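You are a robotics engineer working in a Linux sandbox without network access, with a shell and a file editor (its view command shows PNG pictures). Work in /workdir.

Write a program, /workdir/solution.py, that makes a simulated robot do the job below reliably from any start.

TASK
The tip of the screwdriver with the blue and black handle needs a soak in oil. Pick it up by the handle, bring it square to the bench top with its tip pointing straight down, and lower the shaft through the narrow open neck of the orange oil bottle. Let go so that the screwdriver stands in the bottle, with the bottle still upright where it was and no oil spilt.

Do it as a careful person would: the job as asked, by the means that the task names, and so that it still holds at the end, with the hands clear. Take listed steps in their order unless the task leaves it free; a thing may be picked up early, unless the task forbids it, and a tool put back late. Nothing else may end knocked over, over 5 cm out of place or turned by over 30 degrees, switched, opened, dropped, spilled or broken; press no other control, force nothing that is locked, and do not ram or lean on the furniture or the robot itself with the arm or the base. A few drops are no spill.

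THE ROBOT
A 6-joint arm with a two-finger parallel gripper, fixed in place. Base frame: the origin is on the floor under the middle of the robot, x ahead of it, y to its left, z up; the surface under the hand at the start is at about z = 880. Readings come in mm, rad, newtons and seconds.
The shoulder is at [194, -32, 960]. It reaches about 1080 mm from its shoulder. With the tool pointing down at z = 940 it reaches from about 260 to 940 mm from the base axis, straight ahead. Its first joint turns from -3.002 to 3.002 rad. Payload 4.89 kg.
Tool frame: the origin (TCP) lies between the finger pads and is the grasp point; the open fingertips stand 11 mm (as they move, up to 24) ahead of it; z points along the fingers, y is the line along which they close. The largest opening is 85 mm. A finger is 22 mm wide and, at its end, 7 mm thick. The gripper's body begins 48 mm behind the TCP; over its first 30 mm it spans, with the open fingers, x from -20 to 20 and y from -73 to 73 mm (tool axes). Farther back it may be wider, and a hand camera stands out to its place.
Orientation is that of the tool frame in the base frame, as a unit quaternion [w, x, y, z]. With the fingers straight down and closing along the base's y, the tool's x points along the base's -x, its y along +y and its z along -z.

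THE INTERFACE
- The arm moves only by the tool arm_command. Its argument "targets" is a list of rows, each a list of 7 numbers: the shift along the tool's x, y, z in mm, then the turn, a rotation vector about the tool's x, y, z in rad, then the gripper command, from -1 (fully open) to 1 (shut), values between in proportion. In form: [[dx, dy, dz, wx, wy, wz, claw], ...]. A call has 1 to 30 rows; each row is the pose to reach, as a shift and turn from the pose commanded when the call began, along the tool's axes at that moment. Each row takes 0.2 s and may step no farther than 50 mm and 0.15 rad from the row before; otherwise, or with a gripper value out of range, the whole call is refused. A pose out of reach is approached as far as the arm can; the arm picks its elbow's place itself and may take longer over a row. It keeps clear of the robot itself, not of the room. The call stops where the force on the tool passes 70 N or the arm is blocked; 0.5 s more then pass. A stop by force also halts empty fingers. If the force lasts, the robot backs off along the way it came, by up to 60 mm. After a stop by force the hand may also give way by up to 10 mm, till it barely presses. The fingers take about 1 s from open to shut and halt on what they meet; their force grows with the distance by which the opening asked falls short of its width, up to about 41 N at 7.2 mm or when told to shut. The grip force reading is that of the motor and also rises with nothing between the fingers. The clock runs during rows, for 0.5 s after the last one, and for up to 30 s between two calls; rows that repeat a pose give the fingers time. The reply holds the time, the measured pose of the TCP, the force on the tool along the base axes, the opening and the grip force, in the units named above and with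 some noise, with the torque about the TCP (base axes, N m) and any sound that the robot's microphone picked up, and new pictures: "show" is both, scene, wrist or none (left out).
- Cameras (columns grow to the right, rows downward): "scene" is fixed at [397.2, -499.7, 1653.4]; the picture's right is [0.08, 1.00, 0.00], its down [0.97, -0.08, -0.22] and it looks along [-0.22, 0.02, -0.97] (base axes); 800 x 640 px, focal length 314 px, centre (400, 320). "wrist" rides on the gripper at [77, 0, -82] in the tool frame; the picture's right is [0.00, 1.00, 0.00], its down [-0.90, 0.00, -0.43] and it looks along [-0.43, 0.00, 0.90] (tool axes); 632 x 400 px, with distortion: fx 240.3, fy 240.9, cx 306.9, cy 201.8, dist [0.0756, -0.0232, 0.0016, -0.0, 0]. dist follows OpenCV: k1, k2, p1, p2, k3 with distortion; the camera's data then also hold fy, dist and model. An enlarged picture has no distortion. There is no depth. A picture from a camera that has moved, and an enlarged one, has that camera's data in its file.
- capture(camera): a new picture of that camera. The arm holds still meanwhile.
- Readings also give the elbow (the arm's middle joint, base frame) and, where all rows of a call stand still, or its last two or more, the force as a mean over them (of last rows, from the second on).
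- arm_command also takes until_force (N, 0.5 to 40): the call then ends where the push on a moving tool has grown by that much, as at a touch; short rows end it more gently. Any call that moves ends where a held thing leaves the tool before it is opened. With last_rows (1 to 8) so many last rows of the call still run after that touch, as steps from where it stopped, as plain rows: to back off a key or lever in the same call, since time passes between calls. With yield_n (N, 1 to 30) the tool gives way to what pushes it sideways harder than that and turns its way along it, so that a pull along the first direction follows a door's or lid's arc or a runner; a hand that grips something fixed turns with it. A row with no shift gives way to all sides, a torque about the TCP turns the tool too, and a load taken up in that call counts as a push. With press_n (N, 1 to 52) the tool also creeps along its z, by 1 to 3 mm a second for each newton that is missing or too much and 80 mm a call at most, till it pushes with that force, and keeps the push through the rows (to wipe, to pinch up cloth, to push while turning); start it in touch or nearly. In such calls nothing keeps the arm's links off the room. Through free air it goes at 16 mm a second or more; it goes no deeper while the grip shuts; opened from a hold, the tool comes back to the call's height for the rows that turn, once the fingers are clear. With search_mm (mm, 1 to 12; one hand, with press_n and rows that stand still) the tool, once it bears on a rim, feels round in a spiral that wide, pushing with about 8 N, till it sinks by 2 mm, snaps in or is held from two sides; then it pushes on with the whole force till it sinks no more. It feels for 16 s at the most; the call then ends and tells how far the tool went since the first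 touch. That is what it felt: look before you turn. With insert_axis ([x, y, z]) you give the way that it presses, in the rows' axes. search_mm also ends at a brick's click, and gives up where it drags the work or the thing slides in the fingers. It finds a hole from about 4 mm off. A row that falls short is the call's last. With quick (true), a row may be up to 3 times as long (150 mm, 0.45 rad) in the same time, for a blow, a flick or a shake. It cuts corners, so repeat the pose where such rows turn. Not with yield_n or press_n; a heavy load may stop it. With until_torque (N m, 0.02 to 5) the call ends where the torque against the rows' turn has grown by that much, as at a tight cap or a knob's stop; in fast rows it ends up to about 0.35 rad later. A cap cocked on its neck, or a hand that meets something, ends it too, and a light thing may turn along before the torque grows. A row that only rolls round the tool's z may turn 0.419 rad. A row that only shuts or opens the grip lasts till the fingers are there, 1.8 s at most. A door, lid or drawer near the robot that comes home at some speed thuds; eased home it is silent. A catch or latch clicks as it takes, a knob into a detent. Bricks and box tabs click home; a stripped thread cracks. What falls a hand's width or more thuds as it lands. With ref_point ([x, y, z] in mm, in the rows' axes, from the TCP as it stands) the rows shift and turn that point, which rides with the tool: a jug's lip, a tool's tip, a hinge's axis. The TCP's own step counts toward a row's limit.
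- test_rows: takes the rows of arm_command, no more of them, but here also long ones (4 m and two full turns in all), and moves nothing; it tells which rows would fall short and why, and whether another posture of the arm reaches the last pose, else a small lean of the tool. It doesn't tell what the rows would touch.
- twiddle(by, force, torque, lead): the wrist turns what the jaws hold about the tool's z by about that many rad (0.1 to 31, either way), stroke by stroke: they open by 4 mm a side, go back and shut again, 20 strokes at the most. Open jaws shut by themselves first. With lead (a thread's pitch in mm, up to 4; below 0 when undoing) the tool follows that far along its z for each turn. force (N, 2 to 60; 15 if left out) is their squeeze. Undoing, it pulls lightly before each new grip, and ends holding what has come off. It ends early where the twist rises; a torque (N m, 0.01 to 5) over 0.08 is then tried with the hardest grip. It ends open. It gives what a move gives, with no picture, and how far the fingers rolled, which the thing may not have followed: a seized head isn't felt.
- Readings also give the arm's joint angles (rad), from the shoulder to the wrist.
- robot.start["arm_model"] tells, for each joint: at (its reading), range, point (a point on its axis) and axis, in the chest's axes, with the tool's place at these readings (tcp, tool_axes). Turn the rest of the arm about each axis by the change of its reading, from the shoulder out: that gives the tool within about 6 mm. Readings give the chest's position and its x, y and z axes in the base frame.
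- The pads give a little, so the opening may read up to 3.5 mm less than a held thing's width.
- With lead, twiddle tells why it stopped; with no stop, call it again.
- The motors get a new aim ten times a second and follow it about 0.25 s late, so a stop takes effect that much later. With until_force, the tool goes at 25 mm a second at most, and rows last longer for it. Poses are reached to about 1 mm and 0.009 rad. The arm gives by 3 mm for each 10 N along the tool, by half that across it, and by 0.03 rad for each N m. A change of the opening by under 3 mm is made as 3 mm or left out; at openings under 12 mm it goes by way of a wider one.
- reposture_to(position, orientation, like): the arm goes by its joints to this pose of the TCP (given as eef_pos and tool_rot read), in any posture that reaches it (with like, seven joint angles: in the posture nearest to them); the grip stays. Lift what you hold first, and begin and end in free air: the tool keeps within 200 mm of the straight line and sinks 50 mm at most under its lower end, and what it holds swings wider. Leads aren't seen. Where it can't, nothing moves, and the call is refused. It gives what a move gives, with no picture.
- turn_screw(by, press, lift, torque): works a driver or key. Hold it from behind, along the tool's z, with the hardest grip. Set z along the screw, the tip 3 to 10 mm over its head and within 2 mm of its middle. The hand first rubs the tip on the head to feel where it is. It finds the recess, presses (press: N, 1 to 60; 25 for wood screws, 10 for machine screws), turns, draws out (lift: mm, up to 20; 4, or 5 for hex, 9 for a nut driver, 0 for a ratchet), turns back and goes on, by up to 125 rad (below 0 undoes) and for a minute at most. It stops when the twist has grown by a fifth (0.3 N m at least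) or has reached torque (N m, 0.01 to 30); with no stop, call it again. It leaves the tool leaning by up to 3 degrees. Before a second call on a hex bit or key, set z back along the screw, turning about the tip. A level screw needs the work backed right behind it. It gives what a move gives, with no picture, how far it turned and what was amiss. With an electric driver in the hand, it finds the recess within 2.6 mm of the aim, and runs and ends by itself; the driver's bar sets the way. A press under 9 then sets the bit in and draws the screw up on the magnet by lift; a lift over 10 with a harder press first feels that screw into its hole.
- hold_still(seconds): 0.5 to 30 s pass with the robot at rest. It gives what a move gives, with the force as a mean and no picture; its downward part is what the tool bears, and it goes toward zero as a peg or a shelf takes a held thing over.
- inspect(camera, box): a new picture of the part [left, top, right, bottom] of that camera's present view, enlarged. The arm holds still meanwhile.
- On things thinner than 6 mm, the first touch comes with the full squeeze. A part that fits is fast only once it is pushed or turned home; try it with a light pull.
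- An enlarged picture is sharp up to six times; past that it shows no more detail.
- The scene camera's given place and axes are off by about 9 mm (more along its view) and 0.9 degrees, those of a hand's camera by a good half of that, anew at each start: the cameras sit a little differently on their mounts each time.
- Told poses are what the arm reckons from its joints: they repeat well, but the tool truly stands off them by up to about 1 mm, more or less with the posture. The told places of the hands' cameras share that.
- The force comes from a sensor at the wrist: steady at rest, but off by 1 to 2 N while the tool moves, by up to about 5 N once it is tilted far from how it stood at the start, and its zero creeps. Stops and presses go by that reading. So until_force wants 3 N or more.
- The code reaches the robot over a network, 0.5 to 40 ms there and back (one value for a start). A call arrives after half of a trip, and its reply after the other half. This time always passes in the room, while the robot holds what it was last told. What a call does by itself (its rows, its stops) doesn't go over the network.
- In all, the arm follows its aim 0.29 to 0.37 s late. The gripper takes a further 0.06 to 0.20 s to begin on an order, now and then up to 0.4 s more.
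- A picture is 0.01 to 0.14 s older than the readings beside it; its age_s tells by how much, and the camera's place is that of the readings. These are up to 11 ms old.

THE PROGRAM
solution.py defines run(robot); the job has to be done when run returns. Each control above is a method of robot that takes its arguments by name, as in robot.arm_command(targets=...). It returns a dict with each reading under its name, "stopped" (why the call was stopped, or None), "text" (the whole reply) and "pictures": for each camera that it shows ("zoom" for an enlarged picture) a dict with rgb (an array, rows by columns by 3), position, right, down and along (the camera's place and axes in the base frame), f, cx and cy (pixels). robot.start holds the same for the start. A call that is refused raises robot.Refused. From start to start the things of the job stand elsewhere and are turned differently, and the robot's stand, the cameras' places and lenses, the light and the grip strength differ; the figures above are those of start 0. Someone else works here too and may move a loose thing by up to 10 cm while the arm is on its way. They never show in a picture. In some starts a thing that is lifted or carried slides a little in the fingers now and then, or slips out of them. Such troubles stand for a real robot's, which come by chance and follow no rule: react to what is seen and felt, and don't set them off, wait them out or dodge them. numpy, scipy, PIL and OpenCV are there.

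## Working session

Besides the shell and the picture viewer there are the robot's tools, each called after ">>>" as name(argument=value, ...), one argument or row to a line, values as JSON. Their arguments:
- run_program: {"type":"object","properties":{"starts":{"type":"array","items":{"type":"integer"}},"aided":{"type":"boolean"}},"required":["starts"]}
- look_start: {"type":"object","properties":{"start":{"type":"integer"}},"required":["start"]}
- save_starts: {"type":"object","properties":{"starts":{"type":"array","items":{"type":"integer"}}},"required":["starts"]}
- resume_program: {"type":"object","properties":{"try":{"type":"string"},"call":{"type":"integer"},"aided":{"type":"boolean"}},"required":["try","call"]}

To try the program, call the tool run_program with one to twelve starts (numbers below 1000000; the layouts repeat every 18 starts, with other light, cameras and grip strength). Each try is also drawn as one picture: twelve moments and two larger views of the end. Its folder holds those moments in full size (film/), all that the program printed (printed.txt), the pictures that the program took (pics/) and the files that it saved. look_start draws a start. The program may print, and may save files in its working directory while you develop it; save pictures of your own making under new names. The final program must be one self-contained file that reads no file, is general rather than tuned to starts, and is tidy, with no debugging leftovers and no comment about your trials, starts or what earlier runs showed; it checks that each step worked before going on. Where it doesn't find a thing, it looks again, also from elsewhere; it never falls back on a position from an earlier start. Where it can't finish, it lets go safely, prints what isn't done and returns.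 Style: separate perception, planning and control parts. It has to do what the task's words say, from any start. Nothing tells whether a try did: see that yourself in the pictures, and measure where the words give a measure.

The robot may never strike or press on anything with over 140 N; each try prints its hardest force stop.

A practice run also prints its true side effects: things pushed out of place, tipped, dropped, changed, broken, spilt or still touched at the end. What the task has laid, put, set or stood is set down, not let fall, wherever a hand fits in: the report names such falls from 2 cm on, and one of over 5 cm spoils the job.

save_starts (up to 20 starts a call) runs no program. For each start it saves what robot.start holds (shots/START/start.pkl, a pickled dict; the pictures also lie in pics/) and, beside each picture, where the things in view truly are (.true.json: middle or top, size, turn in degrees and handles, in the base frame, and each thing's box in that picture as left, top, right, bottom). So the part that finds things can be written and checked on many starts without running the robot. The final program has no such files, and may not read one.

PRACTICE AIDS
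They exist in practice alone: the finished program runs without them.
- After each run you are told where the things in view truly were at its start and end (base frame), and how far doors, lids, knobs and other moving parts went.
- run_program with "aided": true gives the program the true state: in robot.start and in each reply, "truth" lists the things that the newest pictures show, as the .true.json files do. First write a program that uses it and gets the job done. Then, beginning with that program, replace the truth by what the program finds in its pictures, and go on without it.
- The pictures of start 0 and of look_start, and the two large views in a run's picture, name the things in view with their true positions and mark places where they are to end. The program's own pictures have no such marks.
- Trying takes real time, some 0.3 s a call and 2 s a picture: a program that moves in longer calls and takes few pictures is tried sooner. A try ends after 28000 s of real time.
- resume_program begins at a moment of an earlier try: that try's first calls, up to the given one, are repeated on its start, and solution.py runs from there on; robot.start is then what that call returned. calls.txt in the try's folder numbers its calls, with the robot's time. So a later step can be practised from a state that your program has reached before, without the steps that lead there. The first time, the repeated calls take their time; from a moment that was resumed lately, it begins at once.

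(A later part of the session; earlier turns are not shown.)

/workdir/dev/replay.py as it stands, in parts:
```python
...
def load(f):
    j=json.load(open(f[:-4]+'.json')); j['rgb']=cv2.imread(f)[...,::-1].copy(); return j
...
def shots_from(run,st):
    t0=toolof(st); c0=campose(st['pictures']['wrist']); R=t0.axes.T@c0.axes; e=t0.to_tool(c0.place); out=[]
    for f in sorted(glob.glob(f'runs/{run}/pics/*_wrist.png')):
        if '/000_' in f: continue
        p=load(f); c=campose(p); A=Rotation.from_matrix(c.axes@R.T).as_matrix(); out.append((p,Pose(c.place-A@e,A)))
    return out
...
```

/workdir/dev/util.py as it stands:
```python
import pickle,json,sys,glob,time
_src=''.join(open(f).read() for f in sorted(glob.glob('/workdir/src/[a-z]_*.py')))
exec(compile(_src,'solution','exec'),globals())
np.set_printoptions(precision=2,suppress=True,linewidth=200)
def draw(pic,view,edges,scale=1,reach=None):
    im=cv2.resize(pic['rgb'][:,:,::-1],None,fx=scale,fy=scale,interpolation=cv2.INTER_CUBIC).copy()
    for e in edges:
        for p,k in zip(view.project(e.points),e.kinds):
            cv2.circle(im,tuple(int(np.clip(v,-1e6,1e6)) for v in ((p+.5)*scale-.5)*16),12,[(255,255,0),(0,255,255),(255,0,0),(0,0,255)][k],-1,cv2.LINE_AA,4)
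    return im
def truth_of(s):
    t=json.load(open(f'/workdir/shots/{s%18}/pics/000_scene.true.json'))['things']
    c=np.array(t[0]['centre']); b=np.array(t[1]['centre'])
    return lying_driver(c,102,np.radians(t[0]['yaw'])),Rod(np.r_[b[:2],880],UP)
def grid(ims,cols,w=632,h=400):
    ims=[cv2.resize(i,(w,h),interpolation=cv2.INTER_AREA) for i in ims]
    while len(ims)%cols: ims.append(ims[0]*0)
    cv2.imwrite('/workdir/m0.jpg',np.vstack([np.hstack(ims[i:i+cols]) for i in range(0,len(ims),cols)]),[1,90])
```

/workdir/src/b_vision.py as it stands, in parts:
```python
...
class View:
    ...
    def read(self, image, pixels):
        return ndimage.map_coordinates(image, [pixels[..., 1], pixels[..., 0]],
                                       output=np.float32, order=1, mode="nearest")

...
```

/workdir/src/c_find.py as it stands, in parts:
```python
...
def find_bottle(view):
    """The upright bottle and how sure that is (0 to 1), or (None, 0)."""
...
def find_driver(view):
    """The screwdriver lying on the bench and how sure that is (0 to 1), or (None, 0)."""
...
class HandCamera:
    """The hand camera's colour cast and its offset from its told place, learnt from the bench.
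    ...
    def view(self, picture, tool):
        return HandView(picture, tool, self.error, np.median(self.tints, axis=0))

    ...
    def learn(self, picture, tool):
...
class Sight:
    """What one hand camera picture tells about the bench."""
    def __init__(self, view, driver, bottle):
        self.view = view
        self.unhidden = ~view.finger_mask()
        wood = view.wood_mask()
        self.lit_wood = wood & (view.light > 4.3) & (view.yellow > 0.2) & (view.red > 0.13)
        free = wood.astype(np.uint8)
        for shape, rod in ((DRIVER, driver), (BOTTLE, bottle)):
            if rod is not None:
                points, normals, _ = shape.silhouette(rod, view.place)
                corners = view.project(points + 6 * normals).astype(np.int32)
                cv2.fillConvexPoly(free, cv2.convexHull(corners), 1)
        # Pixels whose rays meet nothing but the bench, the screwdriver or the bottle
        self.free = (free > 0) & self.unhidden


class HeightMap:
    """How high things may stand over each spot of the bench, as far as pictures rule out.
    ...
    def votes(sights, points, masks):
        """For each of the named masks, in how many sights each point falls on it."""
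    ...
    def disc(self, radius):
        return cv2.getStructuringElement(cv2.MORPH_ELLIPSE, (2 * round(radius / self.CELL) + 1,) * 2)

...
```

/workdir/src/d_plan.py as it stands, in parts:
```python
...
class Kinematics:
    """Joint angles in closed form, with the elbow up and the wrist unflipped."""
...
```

```bash
cd /workdir && cat src/d_plan.py
```

```text
# ======================================================================================
# Planning
#
# A stance is [x, y, z, yaw, lean]: the fingers close level, across the heading `yaw`, and
# lean from straight down toward that heading; the hand camera is on the side behind.
# ======================================================================================

GRIP_POINT = 46.0        # from the butt
APPROACH = 130.0         # height above the grasp from which the hand takes a close look
CARRY_LIFT = 25.0
HOVER = 24.0             # the tip's height above the mouth before it goes in
RELEASE_LEAN = 0.06
RETREAT = 90.0
SURVEY_Z = BENCH_Z + 430
FULLY_OPEN = 85.0
STRAY = 100.0            # how far someone else may have moved the bottle
ROW_STEP, ROW_SWING = 45.0, 0.14


def make_stance(place, yaw, lean):
    return np.stack(np.broadcast_arrays(*np.moveaxis(place, -1, 0), yaw, lean), axis=-1)


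def pose_of(stance):
    ahead, lean = heading(stance[..., 3]), stance[..., 4:]
    z = ahead * np.sin(lean) - UP * np.cos(lean)
    x = -ahead * np.cos(lean) - UP * np.sin(lean)
    return Pose(stance[..., :3], np.stack([x, np.cross(z, x), z], axis=-1))


def stance_of(tool):
    yaw, fingers = yaw_of(tool.axes[:, 1]) - np.pi / 2, tool.axes[:, 2]
    return make_stance(tool.place, yaw, np.arctan2(fingers @ heading(yaw), -fingers[2]))


def raised(stance, height):
    return stance + np.multiply.outer(height, [0, 0, 1, 0, 0])


def insertion(hover):
    """The stances that follow the hover over the bottle: lowered, and withdrawn from there."""
    lowered = raised(hover, BOTTLE_FLOOR - BOTTLE_HEIGHT - HOVER)
    withdrawn = lowered.copy()
    withdrawn[..., :3] -= RETREAT * pose_of(lowered).axes[..., 2]
    return lowered, withdrawn


class Kinematics:
    """Joint angles in closed form, with the elbow up and the wrist unflipped."""

    def __init__(self, start):
        model = start["arm_model"]
        chest = Pose(np.array(start["chest position"]), np.array(start["chest axes"]).T)
        joints = [i for i, axis in enumerate(model["axis"]) if np.any(axis)]
        points = chest.to_base(np.array(model["point"])[joints])
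        axes = np.array(model["axis"])[joints] @ chest.axes.T
        tool = Pose(chest.to_base(np.array([model["tcp"]]))[0],
                    chest.axes @ np.array(model["tool_axes"]).T)
        self.column = points[0]
        self.shoulder_z = points[1, 2]
        self.hand_length = (tool.place - points[4]) @ tool.axes[:, 2]
        wrist = tool.place - self.hand_length * tool.axes[:, 2]
        self.side_offset = (wrist - self.column) @ axes[1]
        links = np.cross(np.diff([*points[1:4], wrist], axis=0), axes[1])
        self.upper_arm, self.forearm, self.wrist_link = np.linalg.norm(links, axis=1)
        self.zero = 0.0
        self.zero = np.array(model["at"])[joints] - self.solve(tool)[0]
        self.low, self.high = np.array(model["range"])[joints].T + [[0.04], [-0.04]]
        # Keep clear of the camera mast, the folded or stretched elbow and the singular wrist.
        self.low[[0, 1, 2, 4]] = np.maximum(self.low[[0, 1, 2, 4]], [-1.92, -0.7, 0.3, 0.45])
        self.high[[2, 4]] = np.minimum(self.high[[2, 4]], [2.6, np.pi - 0.45])

    def solve(self, pose):
        """The six angles, and the middles of the wrist's housings."""
        x, z = pose.axes[..., 0], pose.axes[..., 2]
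        wrist = pose.place - self.hand_length * z
        out = np.maximum(level_distance(wrist, self.column), self.side_offset + 1)
        swing = yaw_of(wrist - self.column) - np.arcsin(self.side_offset / out)
        ahead, left = heading(swing), heading(swing + np.pi / 2)
        link = unit(np.cross(left, z) + 1e-9)
        knuckle = wrist + self.wrist_link * link
        reach = np.sum((knuckle - self.column) * ahead, axis=-1)
        rise = knuckle[..., 2] - self.shoulder_z
        a, b = self.upper_arm, self.forearm
        elbow = np.arccos(np.clip((reach ** 2 + rise ** 2 - a * a - b * b) / (2 * a * b), -1, 1))
        shoulder = np.arctan2(reach, rise) - np.arctan2(b * np.sin(elbow), a + b * np.cos(elbow))
        pitch = shoulder + elbow + np.pi / 2 - np.arctan2(-np.sum(link * ahead, axis=-1), -link[..., 2])
        bend = np.arccos(np.clip(np.sum(z * left, axis=-1), -1, 1))
        roll = np.arctan2(np.sum(np.cross(link, x) * z, axis=-1), np.sum(link * x, axis=-1))
        angles = np.stack([swing, shoulder, elbow, pitch, bend, roll], axis=-1) + self.zero
        middles = np.array([0, 0, 0, 1.8, 0, 0])
        housings = np.stack([wrist, knuckle, knuckle - self.side_offset * left], axis=-2)
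        return wrap(angles - middles) + middles, housings

    def slack(self, angles):
        """How far the joint nearest to its limit is from it."""
        return np.minimum(angles - self.low, self.high - angles).min(axis=-1)


def hand_balls(opening):
    """Balls (radius, centres in the tool frame) that enclose the hand."""
    fingers = [(0, side * (opening / 2 + out), z) for side in (-1, 1) for out, z in ((1, 8), (5, -10))]
    knuckles = [(0, side * (opening / 2 + 14), z) for side in (-1, 1) for z in (-35, -62)]
    fittings = [(82, 0, -101), (55, 0, -105), (-38, 0, -95), (-38, 0, -112)]
    body = [(0, 0, z) for z in (-85, -115, -145, -180)]
    return [(12, np.array(fingers)), (20, np.array(knuckles + fittings)), (42, np.array(body, float))]


def driver_balls(held):
    handle, shaft = np.arange(12.0, 100, 20), np.linspace(110, DRIVER_LENGTH - 4, 7)
    return [(17, held.at(handle)), (4, held.at(shaft))]


@dataclass
class Grip:
    """A way to take the handle.

    A direct grip serves to put the screwdriver in the bottle, for which the camera has to be
    behind the butt; any other only serves to lay it somewhere handier first.
    """
    lean: float
    opening: float
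    margin: float
    direct: bool = False
    backward: bool = False

    def stance(self, driver):
        place = driver.at(GRIP_POINT)
        place[..., 2] = BENCH_Z + 2 + 22 * np.cos(self.lean) + 11 * abs(np.sin(self.lean))
        return make_stance(place, yaw_of(driver.axis) + np.pi * self.backward, self.lean)


def grips(leans, margins, direct):
    ways = [False] if direct else [False, True]
    return [Grip(np.radians(lean), opening, margin, direct, backward)
            for margin in margins for opening in (62, 48) for lean in leans for backward in ways]


# In order of preference
GRIPS = (grips((15, 20, 12, 25, 30), [10], True) + grips((0, 12, -12), [10], False)
         + grips((15, 20, 12, 25, 30), [0], True) + grips((0, 12, -12, -25), [0, -8], False))


class Planner:
    """Finds grasps and routes among what stands on the bench."""

    def __init__(self, kinematics):
        self.kinematics = kinematics
        self.heights = self.bottle = None    # not known before the first look
        self.eye = None                      # the hand camera's place in the tool frame
        self.bumps = []                      # stances in which the hand has met something

    def top_within(self, points, radius, stray=0.0):
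        """The height above the bench of the tallest thing within the radius of each point."""
        top = np.zeros(points.shape[:-1])
        if self.heights:
            top = self.heights.top_within(points, radius)
        if self.bottle:
            near = level_distance(points, self.bottle.origin) < BOTTLE_RADIUS + radius + stray
            top = np.maximum(top, BOTTLE_HEIGHT * near)
        return top * (top > 10)

    def lowest(self, stances, balls, margin, stray=0.0):
        """The least height of the TCP at which the balls and the wrist pass over everything."""
        pose = pose_of(stances)
        groups = [(radius, pose.to_base(centres)) for radius, centres in balls]
        groups.append((62, self.kinematics.solve(pose)[1]))
        needs = [(bump[2] + 80) * (level_distance(stances, bump) < 70) for bump in self.bumps]
        for radius, centres in groups:
            top = self.top_within(centres, max(radius + margin, 0), stray)
            short = BENCH_Z + top + margin * (top > 0) + radius - centres[..., 2]
            needs.append(stances[..., 2] + short.max(axis=-1))
        return np.max(needs, axis=0)

    def slack(self, stances):
        return self.kinematics.slack(self.kinematics.solve(pose_of(stances))[0])

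    def allows(self, grip, stances, slack=0.0):
        return ((self.lowest(stances, hand_balls(grip.opening), grip.margin) <= stances[..., 2])
                & (self.slack(stances) > slack) & (self.slack(raised(stances, APPROACH)) > slack))

    def in_reach(self, stances, start):
        """Whether the joints have room in each stance, or at least as much as at the start."""
        return self.slack(stances) >= min(0, self.slack(start) - 0.02)

    def headroom(self, start):
        """How far the hand can go straight up toward the height of the survey."""
        lifts = np.linspace(0, max(SURVEY_Z - start[2], 0), 30)
        return lifts[np.logical_and.accumulate(self.in_reach(raised(start, lifts), start))][-1]

    def effort(self, starts, goals):
        """About how many rows it takes from each of the starts to each of the goals."""
        before, after = (self.kinematics.solve(pose_of(stances))[0] for stances in (starts, goals))
        swings, distances = cdist(before, after, "chebyshev"), cdist(starts[:, :2], goals[:, :2])
        return swings / ROW_SWING + distances / ROW_STEP

    def tracks(self, start, goals, bows, leads):
        """Straight and bowed ways to the goals, turning either way round, and their goals' numbers.

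        `leads` are the shares of the way that pass before the lean begins to change.
        """
        t = np.linspace(0, 1, 36)
        goal, long_way, bow, lead = (grid.reshape(-1, 1) for grid in np.meshgrid(
            np.arange(len(goals)), (0, 1), bows, leads))
        change = goals[goal.ravel()] - start
        yaw_change = wrap(change[:, 3:4])
        yaw_change -= long_way * 2 * np.pi * np.sign(yaw_change)
        tracks = start + change[:, None] * t[:, None]
        aside = heading(yaw_of(change) + np.pi / 2)
        tracks[..., :3] += aside[:, None] * (bow * np.sin(np.pi * t))[..., None]
        tracks[..., 3] = start[3] + yaw_change * np.minimum(t / (1 - 0.4 * lead), 1)
        tracks[..., 4] = start[4] + change[:, 4:] * np.maximum(t - lead, 0) / (1 - lead)
        angles = self.kinematics.solve(pose_of(tracks))[0]
        smooth = np.abs(np.diff(angles, axis=1)).max(axis=(1, 2)) < 1
        return tracks[smooth], goal.ravel()[smooth]

    def lift_over(self, tracks, least, balls, margin, stray):
        """Lay the tracks as low as the things below them and the heights `least` allow."""
        needs = self.lowest(tracks, balls, margin, stray)
        leaving_unknown = np.logical_and.accumulate(needs > HeightMap.WALL, axis=1)
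        needs = np.maximum(np.where(leaving_unknown, tracks[:, :1, 2], needs), least)
        needs[:, [0, -1]] = np.maximum(needs, tracks[..., 2])[:, [0, -1]]
        steps = np.arange(tracks.shape[1])
        descent = 18.0 * np.maximum(np.abs(steps[:, None] - steps) - 1, 0)
        tracks[..., 2] = (needs[:, None] - descent).max(axis=-1)

    def rank(self, start, ends, tracks, goal, weights=1.0, extra_costs=0.0):
        """The usable tracks as routes, best first: the best few, and the best to each goal."""
        routes = np.concatenate([tracks, ends[:, None]], axis=1)
        steps = np.diff(routes, axis=1)
        rows = np.maximum(np.linalg.norm(steps[..., :3], axis=-1) / ROW_STEP,
                          np.linalg.norm(steps[..., 3:], axis=-1) / ROW_SWING)
        costs = (rows[:, :-1] * weights).sum(axis=1) + extra_costs
        costs += (2 * (tracks[:, 0, 2] - start[2]) + tracks[:, -1, 2] - ends[:, 2]) / ROW_STEP
        usable = (self.in_reach(tracks, start).all(axis=1)
                  & (tracks[..., 2].max(axis=1) < max(start[2], SURVEY_Z) + 120))
        ranked = np.flatnonzero(usable)[np.argsort(costs[usable])]
        firsts = np.unique(goal[ranked], return_index=True)[1]
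        return list(routes[ranked[np.union1d(firsts, np.arange(min(len(ranked), 4)))]])

    def empty_routes(self, start, goal, opening=FULLY_OPEN, margin=12):
        """Routes for the empty hand, best first, each as a list of stances."""
        tracks, numbers = self.tracks(start, goal[None], (0, -150, 150), (0,))
        self.lift_over(tracks, tracks[..., 2], hand_balls(opening), margin, 0.0)
        return self.rank(start, goal[None][numbers], tracks, numbers)

    def carrying_routes(self, start, goals, goal_costs, held, margin=12):
        """Routes with the screwdriver in hand to any of the goals.

        All pass over wherever the bottle may have been moved. Elsewhere the best keep low and
        well inside the bench, so that the screwdriver comes to no harm if it slips.
        """
        if len(goals) == 0:
            return []
        tracks, numbers = self.tracks(start, goals, (0, -70, 70, -150, 150), (0, 0.3, 0.55))
        points = pose_of(tracks).to_base(held.at(np.array([0, BALANCE_POINT, DRIVER_LENGTH])))
        hanging = tracks[..., 2:3] - points[..., 2]
        least = BENCH_Z + CARRY_LIFT + (hanging + [15, 12, 4]).max(axis=-1)
        self.lift_over(tracks, least, hand_balls(34) + driver_balls(held), margin, STRAY)
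        fall = (tracks[..., 2] - hanging[..., 1] - BENCH_Z)[:, 1:]
        exposed = np.clip(1 - self.heights.from_edge(points[:, 1:, 1]) / (70 + 0.8 * fall), 0, 1)
        return self.rank(start, goals[numbers], tracks, numbers,
                         1 + fall / 100 + 12 * exposed ** 2, goal_costs[numbers])

    def hovers(self, held):
        """Stances with the screwdriver upright above the mouth and room to go on, and their costs."""
        lean = np.arctan2(held.axis[2], -held.axis[0]) - np.pi / 2
        hovers = make_stance(np.zeros(3), np.arange(0, 2 * np.pi, np.pi / 24), lean)
        to_tip = pose_of(hovers).axes @ held.at(DRIVER_LENGTH)
        hovers[:, :3] = self.bottle.at(BOTTLE_HEIGHT + HOVER) - to_tip
        stances = np.stack([hovers, *insertion(hovers)])
        slack = self.slack(stances).min(axis=0)
        lows = [self.lowest(stances, hand_balls(FULLY_OPEN), margin) for margin in (25, 4)]
        roomy, tight = (lows - stances[..., 2]).max(axis=1)
        usable = (slack > 0.05) & (tight <= 0)
        return hovers[usable], (np.clip(roomy, 0, 40) + 60 * np.maximum(0.25 - slack, 0))[usable]

    def routes_to_bottle(self, start, held):
        return self.carrying_routes(start, *self.hovers(held), held)

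    def routes_to_lookout(self, start, held):
        """Routes to where the camera sees past the hand all round the bottle's last place."""
        yaws = np.arange(0, 2 * np.pi, np.pi / 12)
        lookouts = make_stance(self.bottle.at(340.0) + 225 * heading(yaws), yaws, -0.5)
        return [route[:-1] for route in self.carrying_routes(start, lookouts, 0 * yaws, held)]

    def routes_to_free_spot(self, start, held, grip):
        """Routes that end over a clear spot from which the usual grip can take the handle."""
        shifts, yaws = np.arange(-320, 321, 40.0), np.arange(0, 2 * np.pi, np.pi / 9)
        x, y, yaws = (grid.ravel() for grid in np.meshgrid(shifts, shifts, yaws))
        rods = lying_driver(start[:3] + np.stack([x, y, 0 * x], axis=-1), GRIP_POINT, yaws)
        points = rods.origin[:, None] + rods.axis[:, None] * np.linspace(0, DRIVER_LENGTH, 9)[:, None]
        inset = self.heights.from_edge(points).min(axis=1)
        clear = (inset > 50) & (self.top_within(points, 30, STRAY).max(axis=1) == 0)
        rods, inset = Rod(rods.origin[clear], rods.axis[clear]), inset[clear]
        goals, regrasps = grip.stance(rods), GRIPS[0].stance(rods)
        usable = (self.allows(GRIPS[0], regrasps, slack=0.25)
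                  & self.allows(Grip(grip.lean, grip.opening, 12), goals, slack=0.05))
        if not usable.any():
            return []
        costs = 0.15 * np.maximum(140 - inset, 0)
        costs += sum(3 * (self.top_within(goals[:, :3], radius) > 60) for radius in (110, 160, 210))
        held_next = Rod(rods.origin[0], rods.axis[0]).in_tool(pose_of(regrasps[0]))
        hovers, hover_costs = self.hovers(held_next)
        if len(hovers):
            costs += (self.effort(regrasps, hovers) + hover_costs).min(axis=1)
        goals, costs = raised(goals[usable], CARRY_LIFT), costs[usable]
        best = np.argsort(self.effort(start[None], goals)[0] + costs)[:100:4]
        return self.carrying_routes(start, goals[best], costs[best], held, grip.margin)

    def serves(self, grip, driver):
        """Whether there is room for the grip, and a way to carry the screwdriver on with it."""
        stance = grip.stance(driver)
        held = driver.in_tool(pose_of(stance))
        if not self.allows(grip, stance):
            return False
        if not grip.direct:
            return bool(self.routes_to_free_spot(stance, held, grip))
        sees_mouth = over_palm(held.at(DRIVER_LENGTH + HOVER), self.eye) > 22
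        return sees_mouth and bool(self.routes_to_bottle(stance, held))

    def station(self, point, twist):
        """Stances high above the point, from the one that sees best to the easiest to reach."""
        column, ease = self.kinematics.column, np.linspace(0, 1, 4)
        out = np.clip(level_distance(point, column), 420, 680) * (1 - ease) + 520 * ease
        yaw = yaw_of(point - column)
        places = np.append(column[:2], SURVEY_Z) + np.outer(out, heading(yaw))
        return make_stance(places, yaw + twist * (1 - ease / 3), -0.2 * (1 - ease))

    def survey_stations(self, here, driver, bottle, far):
        """A row of three stations along both things: on their near side, or back along the far."""
        known = [thing.at(GRIP_POINT) for thing in (driver, bottle) if thing] or [here]
        first, last = known[0], known[-1]
        middle = (first + last) / 2
        across = heading(yaw_of(middle - self.kinematics.column) + np.pi / 2)
        side = 1 if (last - first) @ across >= 0 else -1
        least_width = 260 if driver and bottle else 440
        spread = side * across * max(0, least_width - abs((last - first) @ across)) / 2
        points = np.array([first - spread, middle, last + spread])
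        outward = heading(yaw_of(points - self.kinematics.column))
        if far:
            return [self.station(point, -side * 2.2) for point in (points + 160 * outward)[::-1]]
        return [self.station(point, side * twist)
                for point, twist in zip(points - 40 * outward, (0.8, 0, -0.8))]

    def search_station(self, visited):
        """A station over the part of the bench farthest from those visited, or None."""
        spots = self.heights.spots[::4, ::4].reshape(-1, 3)
        out = level_distance(spots, self.kinematics.column)
        spots = spots[(out > 420) & (out < 680) & (self.heights.from_edge(spots) > 0)]
        spots = spots[self.heights.top_within(spots, 160) < HeightMap.WALL]
        gaps = cdist(spots[:, :2], np.array(visited)[:, 0, :2]).min(axis=1)
        if gaps.max(initial=0) < 70:
            return None
        return self.station(spots[np.argmax(gaps)], (1.2, -1.2, 2.2, -2.2)[len(visited) % 4])


def upright_over(tool, held, point):
    """The pose nearest to `tool` in which the screwdriver points straight down at the point."""
    axis = tool.axes @ held.axis
    swing = np.cross(axis, -UP)
    axes = turn(unit(swing + 1e-12) * np.arctan2(np.linalg.norm(swing), -axis[2])) @ tool.axes
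    return Pose(point - axes @ held.at(DRIVER_LENGTH), axes)


def leaned_aside(tool, held):
    """The pose in which the screwdriver, turned about its tip, nearly leans on the neck."""
    axes = turn(RELEASE_LEAN * unit(np.cross(tool.axes[:, 1], UP))) @ tool.axes
    return Pose(held.in_base(tool).at(DRIVER_LENGTH) - axes @ held.at(DRIVER_LENGTH), axes)
```

```bash
cd /workdir && cat src/e_control.py
```

```text
# ======================================================================================
# Control
# ======================================================================================

ATTEMPTS = 12


class Setback(Exception):
    """A step didn't work; the job can be taken up again from a fresh look."""


class Impasse(Exception):
    """The job can't be finished."""


class Arm:
    """The robot's controls, in terms of poses in the base frame."""

    def __init__(self, robot):
        self.robot, self.reading, self.claw = robot, robot.start, -1.0

    @property
    def tool(self):
        w, x, y, z = self.reading["tool_rot"]
        axes = Rotation.from_quat([x, y, z, w]).as_matrix()
        return Pose(np.array(self.reading["eef_pos"], float), axes)

    @property
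    def stance(self):
        return stance_of(self.tool)

    @property
    def holding(self):
        slipped = "left the tool" in (self.reading.get("stopped") or "")
        return self.claw > 0.9 and self.reading["opening"] > 18 and not slipped

    def waypoints(self, path, step):
        """Poses along the path, one for each row; `step` may differ between its stretches."""
        tool = self.tool
        places = np.vstack([tool.place, path.place])
        turns = Rotation.from_matrix(np.concatenate([[tool.axes], np.reshape(path.axes, (-1, 3, 3))]))
        rows = np.maximum(np.linalg.norm(np.diff(places, axis=0), axis=1) / step,
                          (turns[:-1].inv() * turns[1:]).magnitude() / ROW_SWING)
        marks = np.append(0, np.cumsum(rows + 1e-6))
        stops = np.linspace(0, marks[-1], int(np.ceil(marks[-1])) + 1)[1:]
        return Pose(np.stack([np.interp(stops, marks, c) for c in places.T], axis=1),
                    Slerp(marks, turns)(stops).as_matrix())

    def rows(self, poses, origin):
        shifts = (poses.place - origin.place) @ origin.axes
        turns = turn_vector(origin.axes.T @ poses.axes)
        for before, after in zip(turns, turns[1:]):      # count on past half a turn
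            if np.linalg.norm(after - before) > np.pi:
                after -= 2 * np.pi * unit(after)
        return np.column_stack([shifts, turns, np.full(len(shifts), self.claw)]).tolist()

    def follow(self, path, step=ROW_STEP, **options):
        """Go along the path of poses; returns why the arm stopped early, or None."""
        poses = self.waypoints(path, step)
        for first in range(0, len(poses.place), 30):
            targets = self.rows(poses[first:first + 30], self.tool)
            self.reading = self.robot.arm_command(targets=targets, **options)
            if self.reading["stopped"]:
                return self.reading["stopped"]
        return None

    def shift(self, shift, step=ROW_STEP, **options):
        return self.follow(self.tool.shifted(shift), step, **options)

    def can_follow(self, route, sequel=()):
        stances = np.array([*route[::-2][::-1], *sequel])
        verdict = self.robot.test_rows(targets=self.rows(pose_of(stances), self.tool))
        return not verdict.get("would fall short")

    def set_opening(self, width, rows=1):
        self.claw = 1 - 2 * width / FULLY_OPEN
        self.reading = self.robot.arm_command(targets=[[0, 0, 0, 0, 0, 0, self.claw]] * rows)

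    def wait(self, seconds):
        self.reading = self.robot.hold_still(seconds=seconds)

    def picture(self, camera, box=None):
        if box is None:
            return self.robot.capture(camera=camera)["pictures"][camera]
        return self.robot.inspect(camera=camera, box=box)["pictures"]["zoom"]


class Job:
    """The steps of the job, each checked before the next."""

    def __init__(self, robot):
        self.arm, self.camera = Arm(robot), HandCamera()
        self.planner = Planner(Kinematics(robot.start))
        self.driver = None                   # where it was last seen lying
        self.grip = self.held = None         # the grip in use, and the screwdriver in the tool frame
        self.sights = []

    @property
    def bottle(self):
        return self.planner.bottle

    # ---- looking ----

    def look(self, learn=False):
        picture = self.arm.picture("wrist")
        if learn and len(self.camera.shots) < 6:
            self.camera.learn(picture, self.arm.tool)
        return picture, self.arm.tool

    def view(self, points=None):
        """The hand camera's view, enlarged round the points if any are given."""
        view = self.camera.view(*self.look())
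        if points is None:
            return view
        return self.camera.view(self.arm.picture("wrist", view.box_around(points, 35)), self.arm.tool)

    def take_in(self, shots):
        """Find both things in the hand camera's shots and map what stands round them."""
        views = [self.camera.view(*shot) for shot in shots]
        finds = [(find_driver(view), find_bottle(view)) for view in views]
        self.sights += [Sight(view, driver, bottle)
                        for view, ((driver, _), (bottle, _)) in zip(views, finds)]
        self.planner.eye = views[-1].eye
        self.planner.heights = HeightMap(self.sights, self.planner.kinematics.column)
        driver, bottle = (latest_sure(found, self.planner.heights) for found in zip(*finds))
        self.driver, self.planner.bottle = driver or self.driver, bottle or self.bottle
        return driver, bottle

    def survey(self):
        """Look the bench over from above, from more places as long as anything is unclear.

        Returns True if the screwdriver turns out to stand in the bottle already.
        """
        shots = [self.look(learn=True)]
        overview, near = View(self.arm.picture("scene")), self.camera.view(*shots[0])
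        driver = find_driver(near)[0] or find_driver(overview)[0]
        bottle = find_bottle(near)[0] or find_bottle(overview)[0] or self.bottle
        self.driver, self.planner.bottle, stations = None, None, []
        for far in (False, True):
            row = self.planner.survey_stations(self.arm.tool.place, self.driver or driver,
                                               self.bottle or bottle, far)
            stations += row
            shots += [self.visit(station) for station in row]
            self.sights = []
            self.take_in(shots)
        while not (self.driver and self.bottle
                   and any(self.planner.serves(grip, self.driver) for grip in GRIPS)):
            bottle = self.bottle or bottle
            if bottle and not self.driver and sum(stands_in(s.view, bottle) for s in self.sights) > 1:
                return True
            station = self.planner.search_station(stations) if len(stations) < 14 else None
            if station is None:
                raise Impasse("the bottle isn't to be seen standing upright" if not self.bottle else
                              "the screwdriver isn't to be seen on the bench" if not self.driver else
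                              "there is no room to take the handle and carry it")
            stations.append(station)
            self.take_in([self.visit(station)])
        return False

    def visit(self, station):
        """Take a shot from the first of the station's stances that is in reach."""
        here = self.arm.stance
        route = self.first_in_reach(
            route for stance in station for route in self.planner.empty_routes(here, stance))
        if route is not None:
            self.go(route)
        return self.look(learn=route is not None)

    # ---- moving ----

    def first_in_reach(self, routes, sequel=lambda goal: ()):
        """The first route that the arm can follow, and after it the sequel of its goal."""
        return next((route for route in routes if self.arm.can_follow(route, sequel(route[-1]))), None)

    def go(self, route):
        if route is None:
            raise Setback("no route is in reach")
        stopped = self.arm.follow(pose_of(route))
        self.check_hold()
        here = self.arm.stance
        if stopped:
            self.planner.bumps.append(here)
            offs = route - here
            nearest = np.argmin(np.linalg.norm(offs[:, :3], axis=1) + 200 * np.abs(wrap(offs[:, 3])))
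            self.arm.follow(pose_of(route[nearest::-1]), 20)
            raise Setback("the hand met something on its way")
        if np.linalg.norm(here[:3] - route[-1, :3]) > 15:
            raise Setback("the hand didn't arrive")

    def check_hold(self):
        if self.held and not self.arm.holding:
            raise Setback("the screwdriver slipped out of the fingers")

    # ---- picking up and laying down ----

    def plan_pick(self, choices):
        """The first of the grips that serves and is in reach, and the route to above it."""
        here = self.arm.stance
        for grip in choices:
            if self.planner.serves(grip, self.driver):
                above = raised(grip.stance(self.driver), APPROACH)
                routes = self.planner.empty_routes(here, above, grip.opening, grip.margin)
                route = self.first_in_reach(routes, lambda goal: [raised(goal, -APPROACH - 12)])
                if route is not None:
                    return grip, route
        raise Setback("the handle is out of reach")

    def approach(self):
        """Bring the open hand over the handle until a close look agrees with the plan."""
        for looks in range(6):
            self.grip, route = self.plan_pick([self.grip] * (looks > 1) + GRIPS)
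            change = route[-1] - self.arm.stance
            if looks and np.linalg.norm(change[:2]) < 15 and np.abs(wrap(change[3:])).max() < 0.15:
                return
            self.arm.set_opening(self.grip.opening)
            self.go(route)
            bottle = self.bottle
            driver_seen, bottle_seen = self.take_in([self.look(learn=True)])
            if not driver_seen:
                raise Setback("the screwdriver is no longer where it lay")
            if bottle_seen and level_distance(bottle_seen.origin, bottle.origin) < 15:
                self.planner.bottle = bottle     # the views from above tell it better
        raise Setback("the screwdriver doesn't stay in place")

    def grasp(self):
        stance = self.grip.stance(self.driver)
        if self.arm.follow(pose_of(raised(stance, np.array([APPROACH - 20, 40.0]))), 25):
            self.planner.bumps.append(self.arm.stance)
            raise Setback("the hand met something on its way down")
        self.check_driver_in_place()
        descent = pose_of(raised(stance, np.array([4.0, -12.0])))
        touched = self.arm.follow(descent, np.array([5, 2]), until_force=4)
        height = self.arm.tool.place[2] - stance[2]
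        if not touched or height > 8:
            raise Setback("the fingertips didn't come down on the bench beside the handle")
        stance[2] += height + 1.5 + 0.13 * (self.grip.opening - 33)      # shutting fingers grow longer
        self.arm.follow(pose_of(stance))
        self.check_driver_in_place()
        self.arm.set_opening(0, rows=2)
        if not 26 < self.arm.reading["opening"] < 38:
            self.arm.set_opening(self.grip.opening)
            raise Setback("the fingers didn't shut on the handle")
        held = self.driver.in_tool(self.arm.tool)
        self.held = Rod(held.origin * [1, 0, 1], unit(held.axis * [1, 0, 1]))

    def check_driver_in_place(self):
        seen, support = fit_lying_driver(self.view(), self.driver, (8, 6, 4, 3))
        if support < 0.4 or level_distance(seen.at(GRIP_POINT), self.driver.at(GRIP_POINT)) > 7:
            raise Setback("the handle isn't between the fingers")

    def lay_down(self):
        """Lay the screwdriver on a clear spot of the bench, or else where it lay, and let go."""
        here, home = self.arm.stance, raised(self.grip.stance(self.driver), CARRY_LIFT)
        routes = self.planner.routes_to_free_spot(here, self.held, self.grip)
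        routes += self.planner.carrying_routes(
            here, home[None], np.zeros(1), self.held, self.grip.margin)
        self.go(self.first_in_reach(routes))
        if not self.arm.shift(-UP * (CARRY_LIFT + 15), 3, until_force=8):
            raise Setback("the screwdriver didn't come down on the bench")
        self.arm.shift(UP * 2)
        self.arm.set_opening(42)
        self.arm.set_opening(self.grip.opening)
        self.held = None

    # ---- the bottle ----

    def carry_to_bottle(self):
        routes = self.planner.routes_to_bottle(self.arm.stance, self.held)
        self.go(self.first_in_reach(routes, insertion))

    def find_moved_bottle(self):
        self.go(self.first_in_reach(self.planner.routes_to_lookout(self.arm.stance, self.held)))
        bottle = find_bottle(self.view())[0]
        if bottle is None or level_distance(bottle.origin, self.bottle.origin) > 1.5 * STRAY:
            raise Setback("the bottle is no longer where it stood")
        self.planner.bottle = bottle

    def sight_mouth(self):
        """Measure the screwdriver in the hand and the bottle below it in one picture.

        Returns False if the bottle isn't there.
        """
        tool = self.arm.tool
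        expected = self.held.in_base(tool)
        view = self.view(np.vstack([expected.at([-25.0, DRIVER_LENGTH]), self.bottle.at(60.0)]))
        driver, support = fit_held_driver(view, expected)
        if support < 0.45:
            raise Setback("the screwdriver isn't clearly seen in the hand")
        self.held = driver.in_tool(tool)
        bottle, support = fit_bottle_past_driver(view, driver, self.bottle)
        if support < 0.5:
            return False
        self.planner.bottle = Rod(np.append(bottle.origin[:2], BENCH_Z), UP)
        return True

    def insert(self):
        """Square the screwdriver up over the mouth and lower it until its tip stands."""
        for _ in range(8):
            planned_tip, planned_foot = self.held.at(DRIVER_LENGTH), self.bottle.origin
            sighted = self.sight_mouth()
            if not sighted:
                self.find_moved_bottle()
            if not sighted or max(np.linalg.norm(self.held.at(DRIVER_LENGTH) - planned_tip),
                                  level_distance(self.bottle.origin, planned_foot)) > 25:
                self.carry_to_bottle()
                continue
            tool, mouth = self.arm.tool, self.bottle.at(BOTTLE_HEIGHT)
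            driver, hover = self.held.in_base(tool), upright_over(tool, self.held, mouth + UP * HOVER)
            if level_distance(driver.at(DRIVER_LENGTH), mouth) < 6 and -driver.axis[2] > np.cos(0.04):
                if self.lower_in(hover):
                    return
            self.arm.follow(hover, 15)
            self.check_hold()
        raise Setback("the tip doesn't find the way into the bottle")

    def lower_in(self, hover):
        """Go straight down from the hover; False unless the tip then stands in the bottle."""
        travel = HOVER + BOTTLE_HEIGHT - BOTTLE_FLOOR
        depths = np.array([HOVER - 10, travel - 9, travel + 8])
        path = Pose(hover.place - np.outer(depths, UP), np.repeat(hover.axes[None], 3, axis=0))
        touched = self.arm.follow(path, np.array([5, 5, 2]), until_force=3.5)
        if not self.arm.holding:
            return True                  # it has dropped; a look will tell whether into the bottle
        view, expected = self.view(), self.held.in_base(self.arm.tool)
        driver, support = fit_held_driver(view, expected)        # it may have slid in the fingers
        if support < 0.45:
            driver = expected
        bottle, support = fit_bottle_past_driver(view, driver, self.bottle)
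        height = min(rod.at(DRIVER_LENGTH)[2] for rod in (driver, expected)) - BENCH_Z - BOTTLE_FLOOR
        inside = support > 0.4 and level_distance(driver.at(DRIVER_LENGTH), bottle.origin) < 25
        return bool(touched) and height < 8 and inside

    def let_go(self):
        """Open by stages, so that the screwdriver sinks gently against the neck, and withdraw."""
        if self.arm.holding:
            self.arm.follow(leaned_aside(self.arm.tool.shifted(UP * 0.5), self.held), 3)
            for width in (38, 46, 58):
                self.arm.set_opening(width)
        self.arm.set_opening(FULLY_OPEN)
        self.held = None
        self.arm.shift(-RETREAT * self.arm.tool.axes[:, 2], 12)
        self.arm.wait(1.0)

    # ---- the whole job ----

    def attempt(self):
        """One go at the job; True once the screwdriver is seen standing in the bottle."""
        if len(self.planner.bumps) > 1:
            raise Impasse("the hand keeps meeting things that the pictures don't show")
        if self.survey():
            return True
        self.approach()
        self.grasp()
        if not self.grip.direct:
            self.lay_down()
            return False
        self.carry_to_bottle()
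        self.insert()
        self.let_go()
        if not stands_in(self.view(), self.bottle):
            raise Setback("the screwdriver isn't seen standing in the bottle")
        self.rise(RETREAT)
        return True

    def clear_hand(self):
        """Lay down whatever is held, and take the open hand up; False if it can't be laid down."""
        for _ in range(4):
            if not (self.held and self.arm.holding):
                self.held = None
                self.rise()
                self.arm.set_opening(FULLY_OPEN)
                return True
            try:
                self.lay_down()
            except (Setback, self.arm.robot.Refused):
                self.rise(60)
        return False

    def rise(self, most=np.inf):
        self.arm.shift(UP * min(most, self.planner.headroom(self.arm.stance)))


def run(robot):
    job = Job(robot)
    reason = "too many attempts failed"
    for _ in range(ATTEMPTS):
        try:
            if job.attempt():
                print("The screwdriver stands in the bottle.")
                return
        except (Setback, robot.Refused) as setback:
            print(f"Starting over: {setback}.")
        except Impasse as impasse:
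            reason = impasse
            break
        if not job.clear_hand():
            reason = "there is no safe place to lay it down"
            break
    print(f"Not done: the screwdriver doesn't stand in the bottle; {reason}.")
```

```bash
cd /workdir && cat dev/replay.py && cat dev/brief.sh && cat dev/ed.py && ls runs | tail -40
```

```text
exec(open('dev/util.py').read()); exec(open('dev/maps.py').read().split('\n',1)[1].split("if __name__")[0])
def load(f):
    j=json.load(open(f[:-4]+'.json')); j['rgb']=cv2.imread(f)[...,::-1].copy(); return j
def campose(p): return Pose(np.array(p['position'],float),unit(np.array([p[k] for k in('right','down','along')])).T)
def toolof(r):
    w,x,y,z=r['tool_rot']; return Pose(np.array(r['eef_pos'],float),Rotation.from_quat([x,y,z,w]).as_matrix())
def shots_from(run,st):
    t0=toolof(st); c0=campose(st['pictures']['wrist']); R=t0.axes.T@c0.axes; e=t0.to_tool(c0.place); out=[]
    for f in sorted(glob.glob(f'runs/{run}/pics/*_wrist.png')):
        if '/000_' in f: continue
        p=load(f); c=campose(p); A=Rotation.from_matrix(c.axes@R.T).as_matrix(); out.append((p,Pose(c.place-A@e,A)))
    return out
if __name__=='__main__':
    st,_=pickle.load(open('runs/026_start1024/trace.pkl','rb')); shots=shots_from('025_start1024',st)
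    cam=HandCamera()
    for s in shots[:6]: cam.learn(*s)
    P=Planner(Kinematics(st)); ims=[]
    for n in range(7,12):
        views=[cam.view(*s) for s in shots[:n]]; finds=[(find_driver(v),find_bottle(v)) for v in views]
        S=[Sight(v,d[0],b[0]) for v,(d,b) in zip(views,finds)]; H=HeightMap(S,P.kinematics.column)
        d,b=(latest_sure(f,H) for f in zip(*finds)); P.heights,P.bottle,P.eye=H,b,views[0].eye
        ok=[(round(np.degrees(g.lean)),g.opening,g.margin,g.direct) for g in GRIPS if d and b and P.serves(g,d)]
        print(n,stance_of(shots[n-1][1]),[round(float(f[0][1]),2) for f in finds],[round(float(f[1][1]),2) for f in finds],ok[:3],len(ok))
        ims.append(mapim(dict(height=H.height,inset=H.inset,driver=d and vars(d),bottle=b and vars(b)),None,str(n)))
    ims=ims[:3]+[v for v in (shots[k][0]['rgb'][...,::-1].copy() for k in (1,5,6))]
    grid(ims,3,560,492)
#!/bin/bash
for d in "$@"; do echo "== $d"; grep -E "^ pick|lay_down|PRINT| sight|lower_in |Traceback|fit_standing" $d/notes.txt | uniq | cut -c1-190 | sed 's/(array.*tip-mouth/tip-mouth/'; done
class Ed:
    def __init__(s,p): s.p='/workdir/src/'+p; s.s=open(s.p).read()
    def sub(s,old,new):
        assert s.s.count(old)==1,(s.p,old[:70],s.s.count(old)); s.s=s.s.replace(old,new); return s
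    def between(s,a,b,new):
        i=s.s.index(a); j=s.s.index(b,i); s.s=s.s[:i]+new+s.s[j:]; return s
    def save(s): open(s.p,'w').write(s.s)
022_start54
022_start55
022_start57
022_start58
022_start59
022_start60
022_start61
023_start62
023_start63
023_start64
023_start65
023_start66
023_start67
023_start68
023_start69
024_start1008
024_start1009
024_start1010
024_start1011
024_start1012
024_start1013
024_start1014
024_start1015
024_start1016
024_start1017
024_start1018
024_start1019
025_start1020
025_start1021
025_start1022
025_start1023
025_start1024
025_start1025
025_start20011
025_start31337
025_start47123
025_start58002
025_start69999
025_start77777
026_start1024
```

View /workdir/m0.jpg

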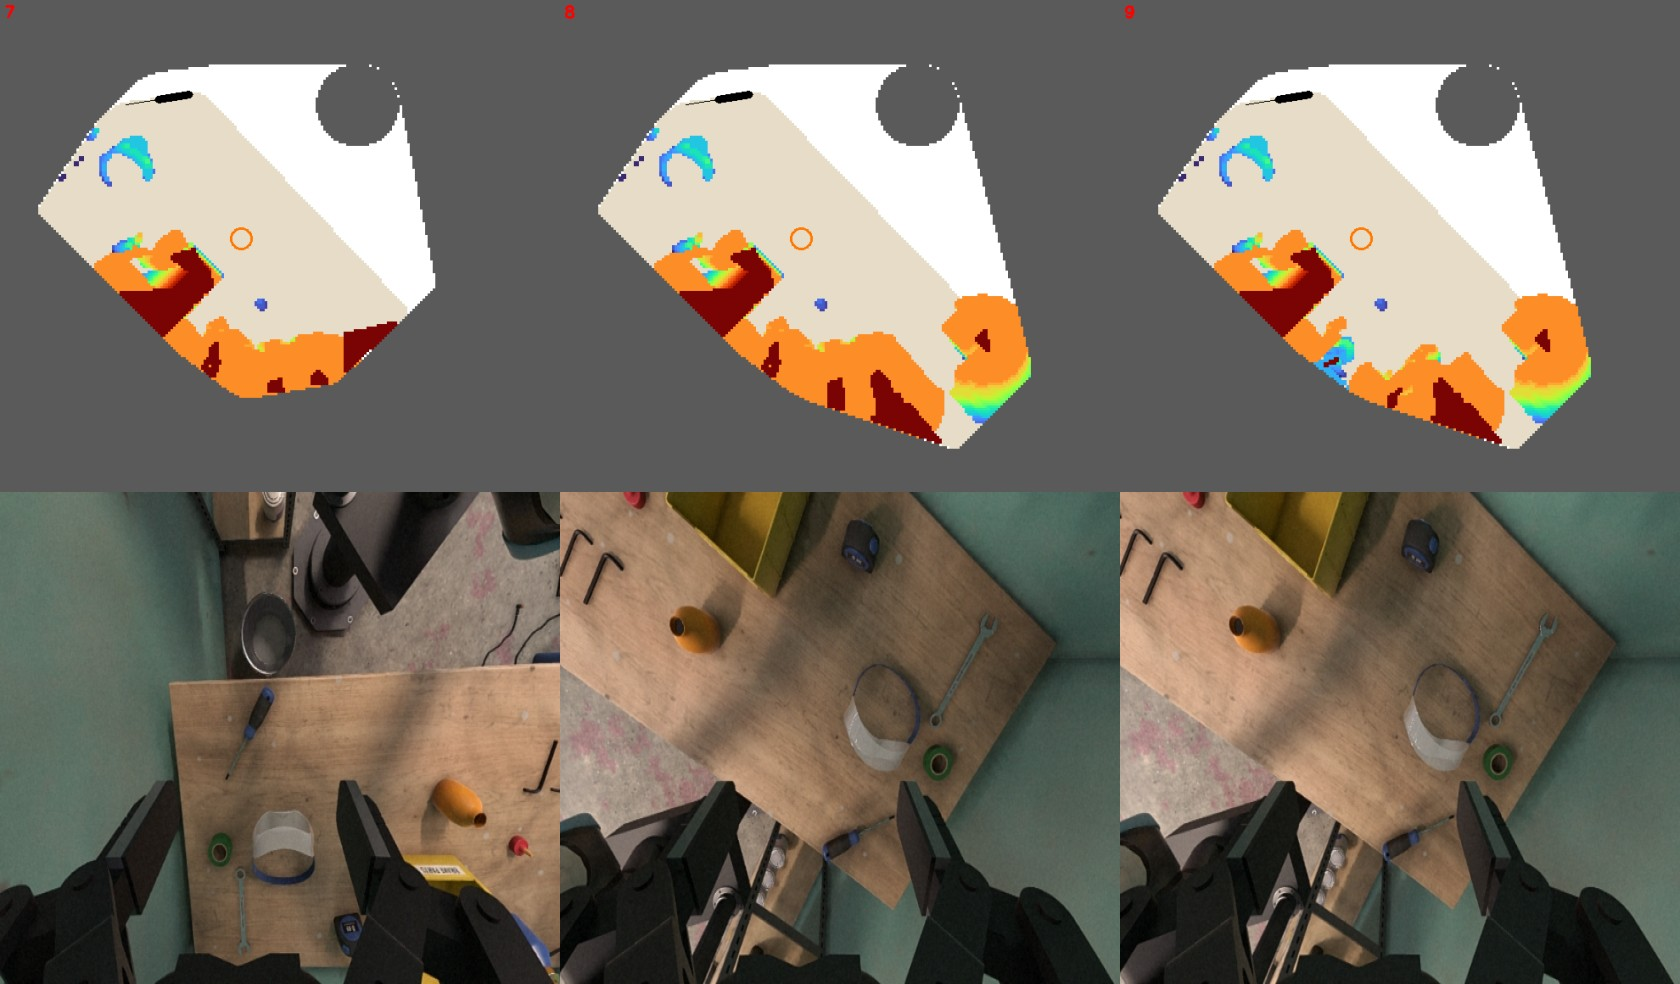

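```bash
cd /workdir && cat dev/util.py && cat > dev/corner.py <<'EOF'
exec(open('dev/replay.py').read().split("if __name__")[0])
st,_=pickle.load(open('runs/026_start1024/trace.pkl','rb')); shots=shots_from('025_start1024',st)
cam=HandCamera()
for s in shots[:6]: cam.learn(*s)
views=[cam.view(*s) for s in shots[:7]]; finds=[(find_driver(v),find_bottle(v)) for v in views]
S=[Sight(v,d[0],b[0]) for v,(d,b) in zip(views,finds)]
H=HeightMap(S,Kinematics(st).column)
seen, free, lit = H.votes(S, H.spots, ("unhidden", "free", "lit_wood"))
bare = ((lit > 0) & (2 * free > seen)).astype(np.uint8)
op=cv2.morphologyEx(bare, cv2.MORPH_OPEN, H.disc(24))
def im(m,t):
    a=(np.clip(m,0,1)*255).astype(np.uint8)[::-1,::-1]
    a=cv2.cvtColor(cv2.resize(a[60:250,130:320],None,fx=3,fy=3,interpolation=cv2.INTER_NEAREST),cv2.COLOR_GRAY2BGR); cv2.putText(a,t,(10,30),0,1,(0,0,255),2); return a
grid([im(lit>0,'lit'),im(2*free>seen,'free majority'),im(bare,'bare'),im(op,'opened'),im(H.inset>0,'bench'),im(seen/7,'seen')],3,560,560)
EOF
python3 dev/corner.py
```

```text
import pickle,json,sys,glob,time
_src=''.join(open(f).read() for f in sorted(glob.glob('/workdir/src/[a-z]_*.py')))
exec(compile(_src,'solution','exec'),globals())
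np.set_printoptions(precision=2,suppress=True,linewidth=200)
def draw(pic,view,edges,scale=1,reach=None):
    im=cv2.resize(pic['rgb'][:,:,::-1],None,fx=scale,fy=scale,interpolation=cv2.INTER_CUBIC).copy()
    for e in edges:
        for p,k in zip(view.project(e.points),e.kinds):
            cv2.circle(im,tuple(int(np.clip(v,-1e6,1e6)) for v in ((p+.5)*scale-.5)*16),12,[(255,255,0),(0,255,255),(255,0,0),(0,0,255)][k],-1,cv2.LINE_AA,4)
    return im
def truth_of(s):
    t=json.load(open(f'/workdir/shots/{s%18}/pics/000_scene.true.json'))['things']
    c=np.array(t[0]['centre']); b=np.array(t[1]['centre'])
    return lying_driver(c,102,np.radians(t[0]['yaw'])),Rod(np.r_[b[:2],880],UP)
def grid(ims,cols,w=632,h=400):
    ims=[cv2.resize(i,(w,h),interpolation=cv2.INTER_AREA) for i in ims]
    while len(ims)%cols: ims.append(ims[0]*0)
    cv2.imwrite('/workdir/m0.jpg',np.vstack([np.hstack(ims[i:i+cols]) for i in range(0,len(ims),cols)]),[1,90])Traceback (most recent call last):
  File "/workdir/dev/corner.py", line 1, in <module>
    exec(open('dev/replay.py').read().split("if __name__")[0])
    ~~~~^^^^^^^^^^^^^^^^^^^^^^^^^^^^^^^^^^^^^^^^^^^^^^^^^^^^^^
  File "<string>", line 1
    exec(open('dev/util.py').read()); exec(open('dev/maps.py').read().split('\n',1)[1].split("
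                                                                                             ^
SyntaxError: unterminated string literal (detected at line 1)
```

```bash
cd /workdir && sed -i "1s/.*/exec(open('dev\/replay.py').read().rsplit('if __name__',1)[0])/" dev/corner.py && python3 dev/corner.py
```

```text
(no output)
```

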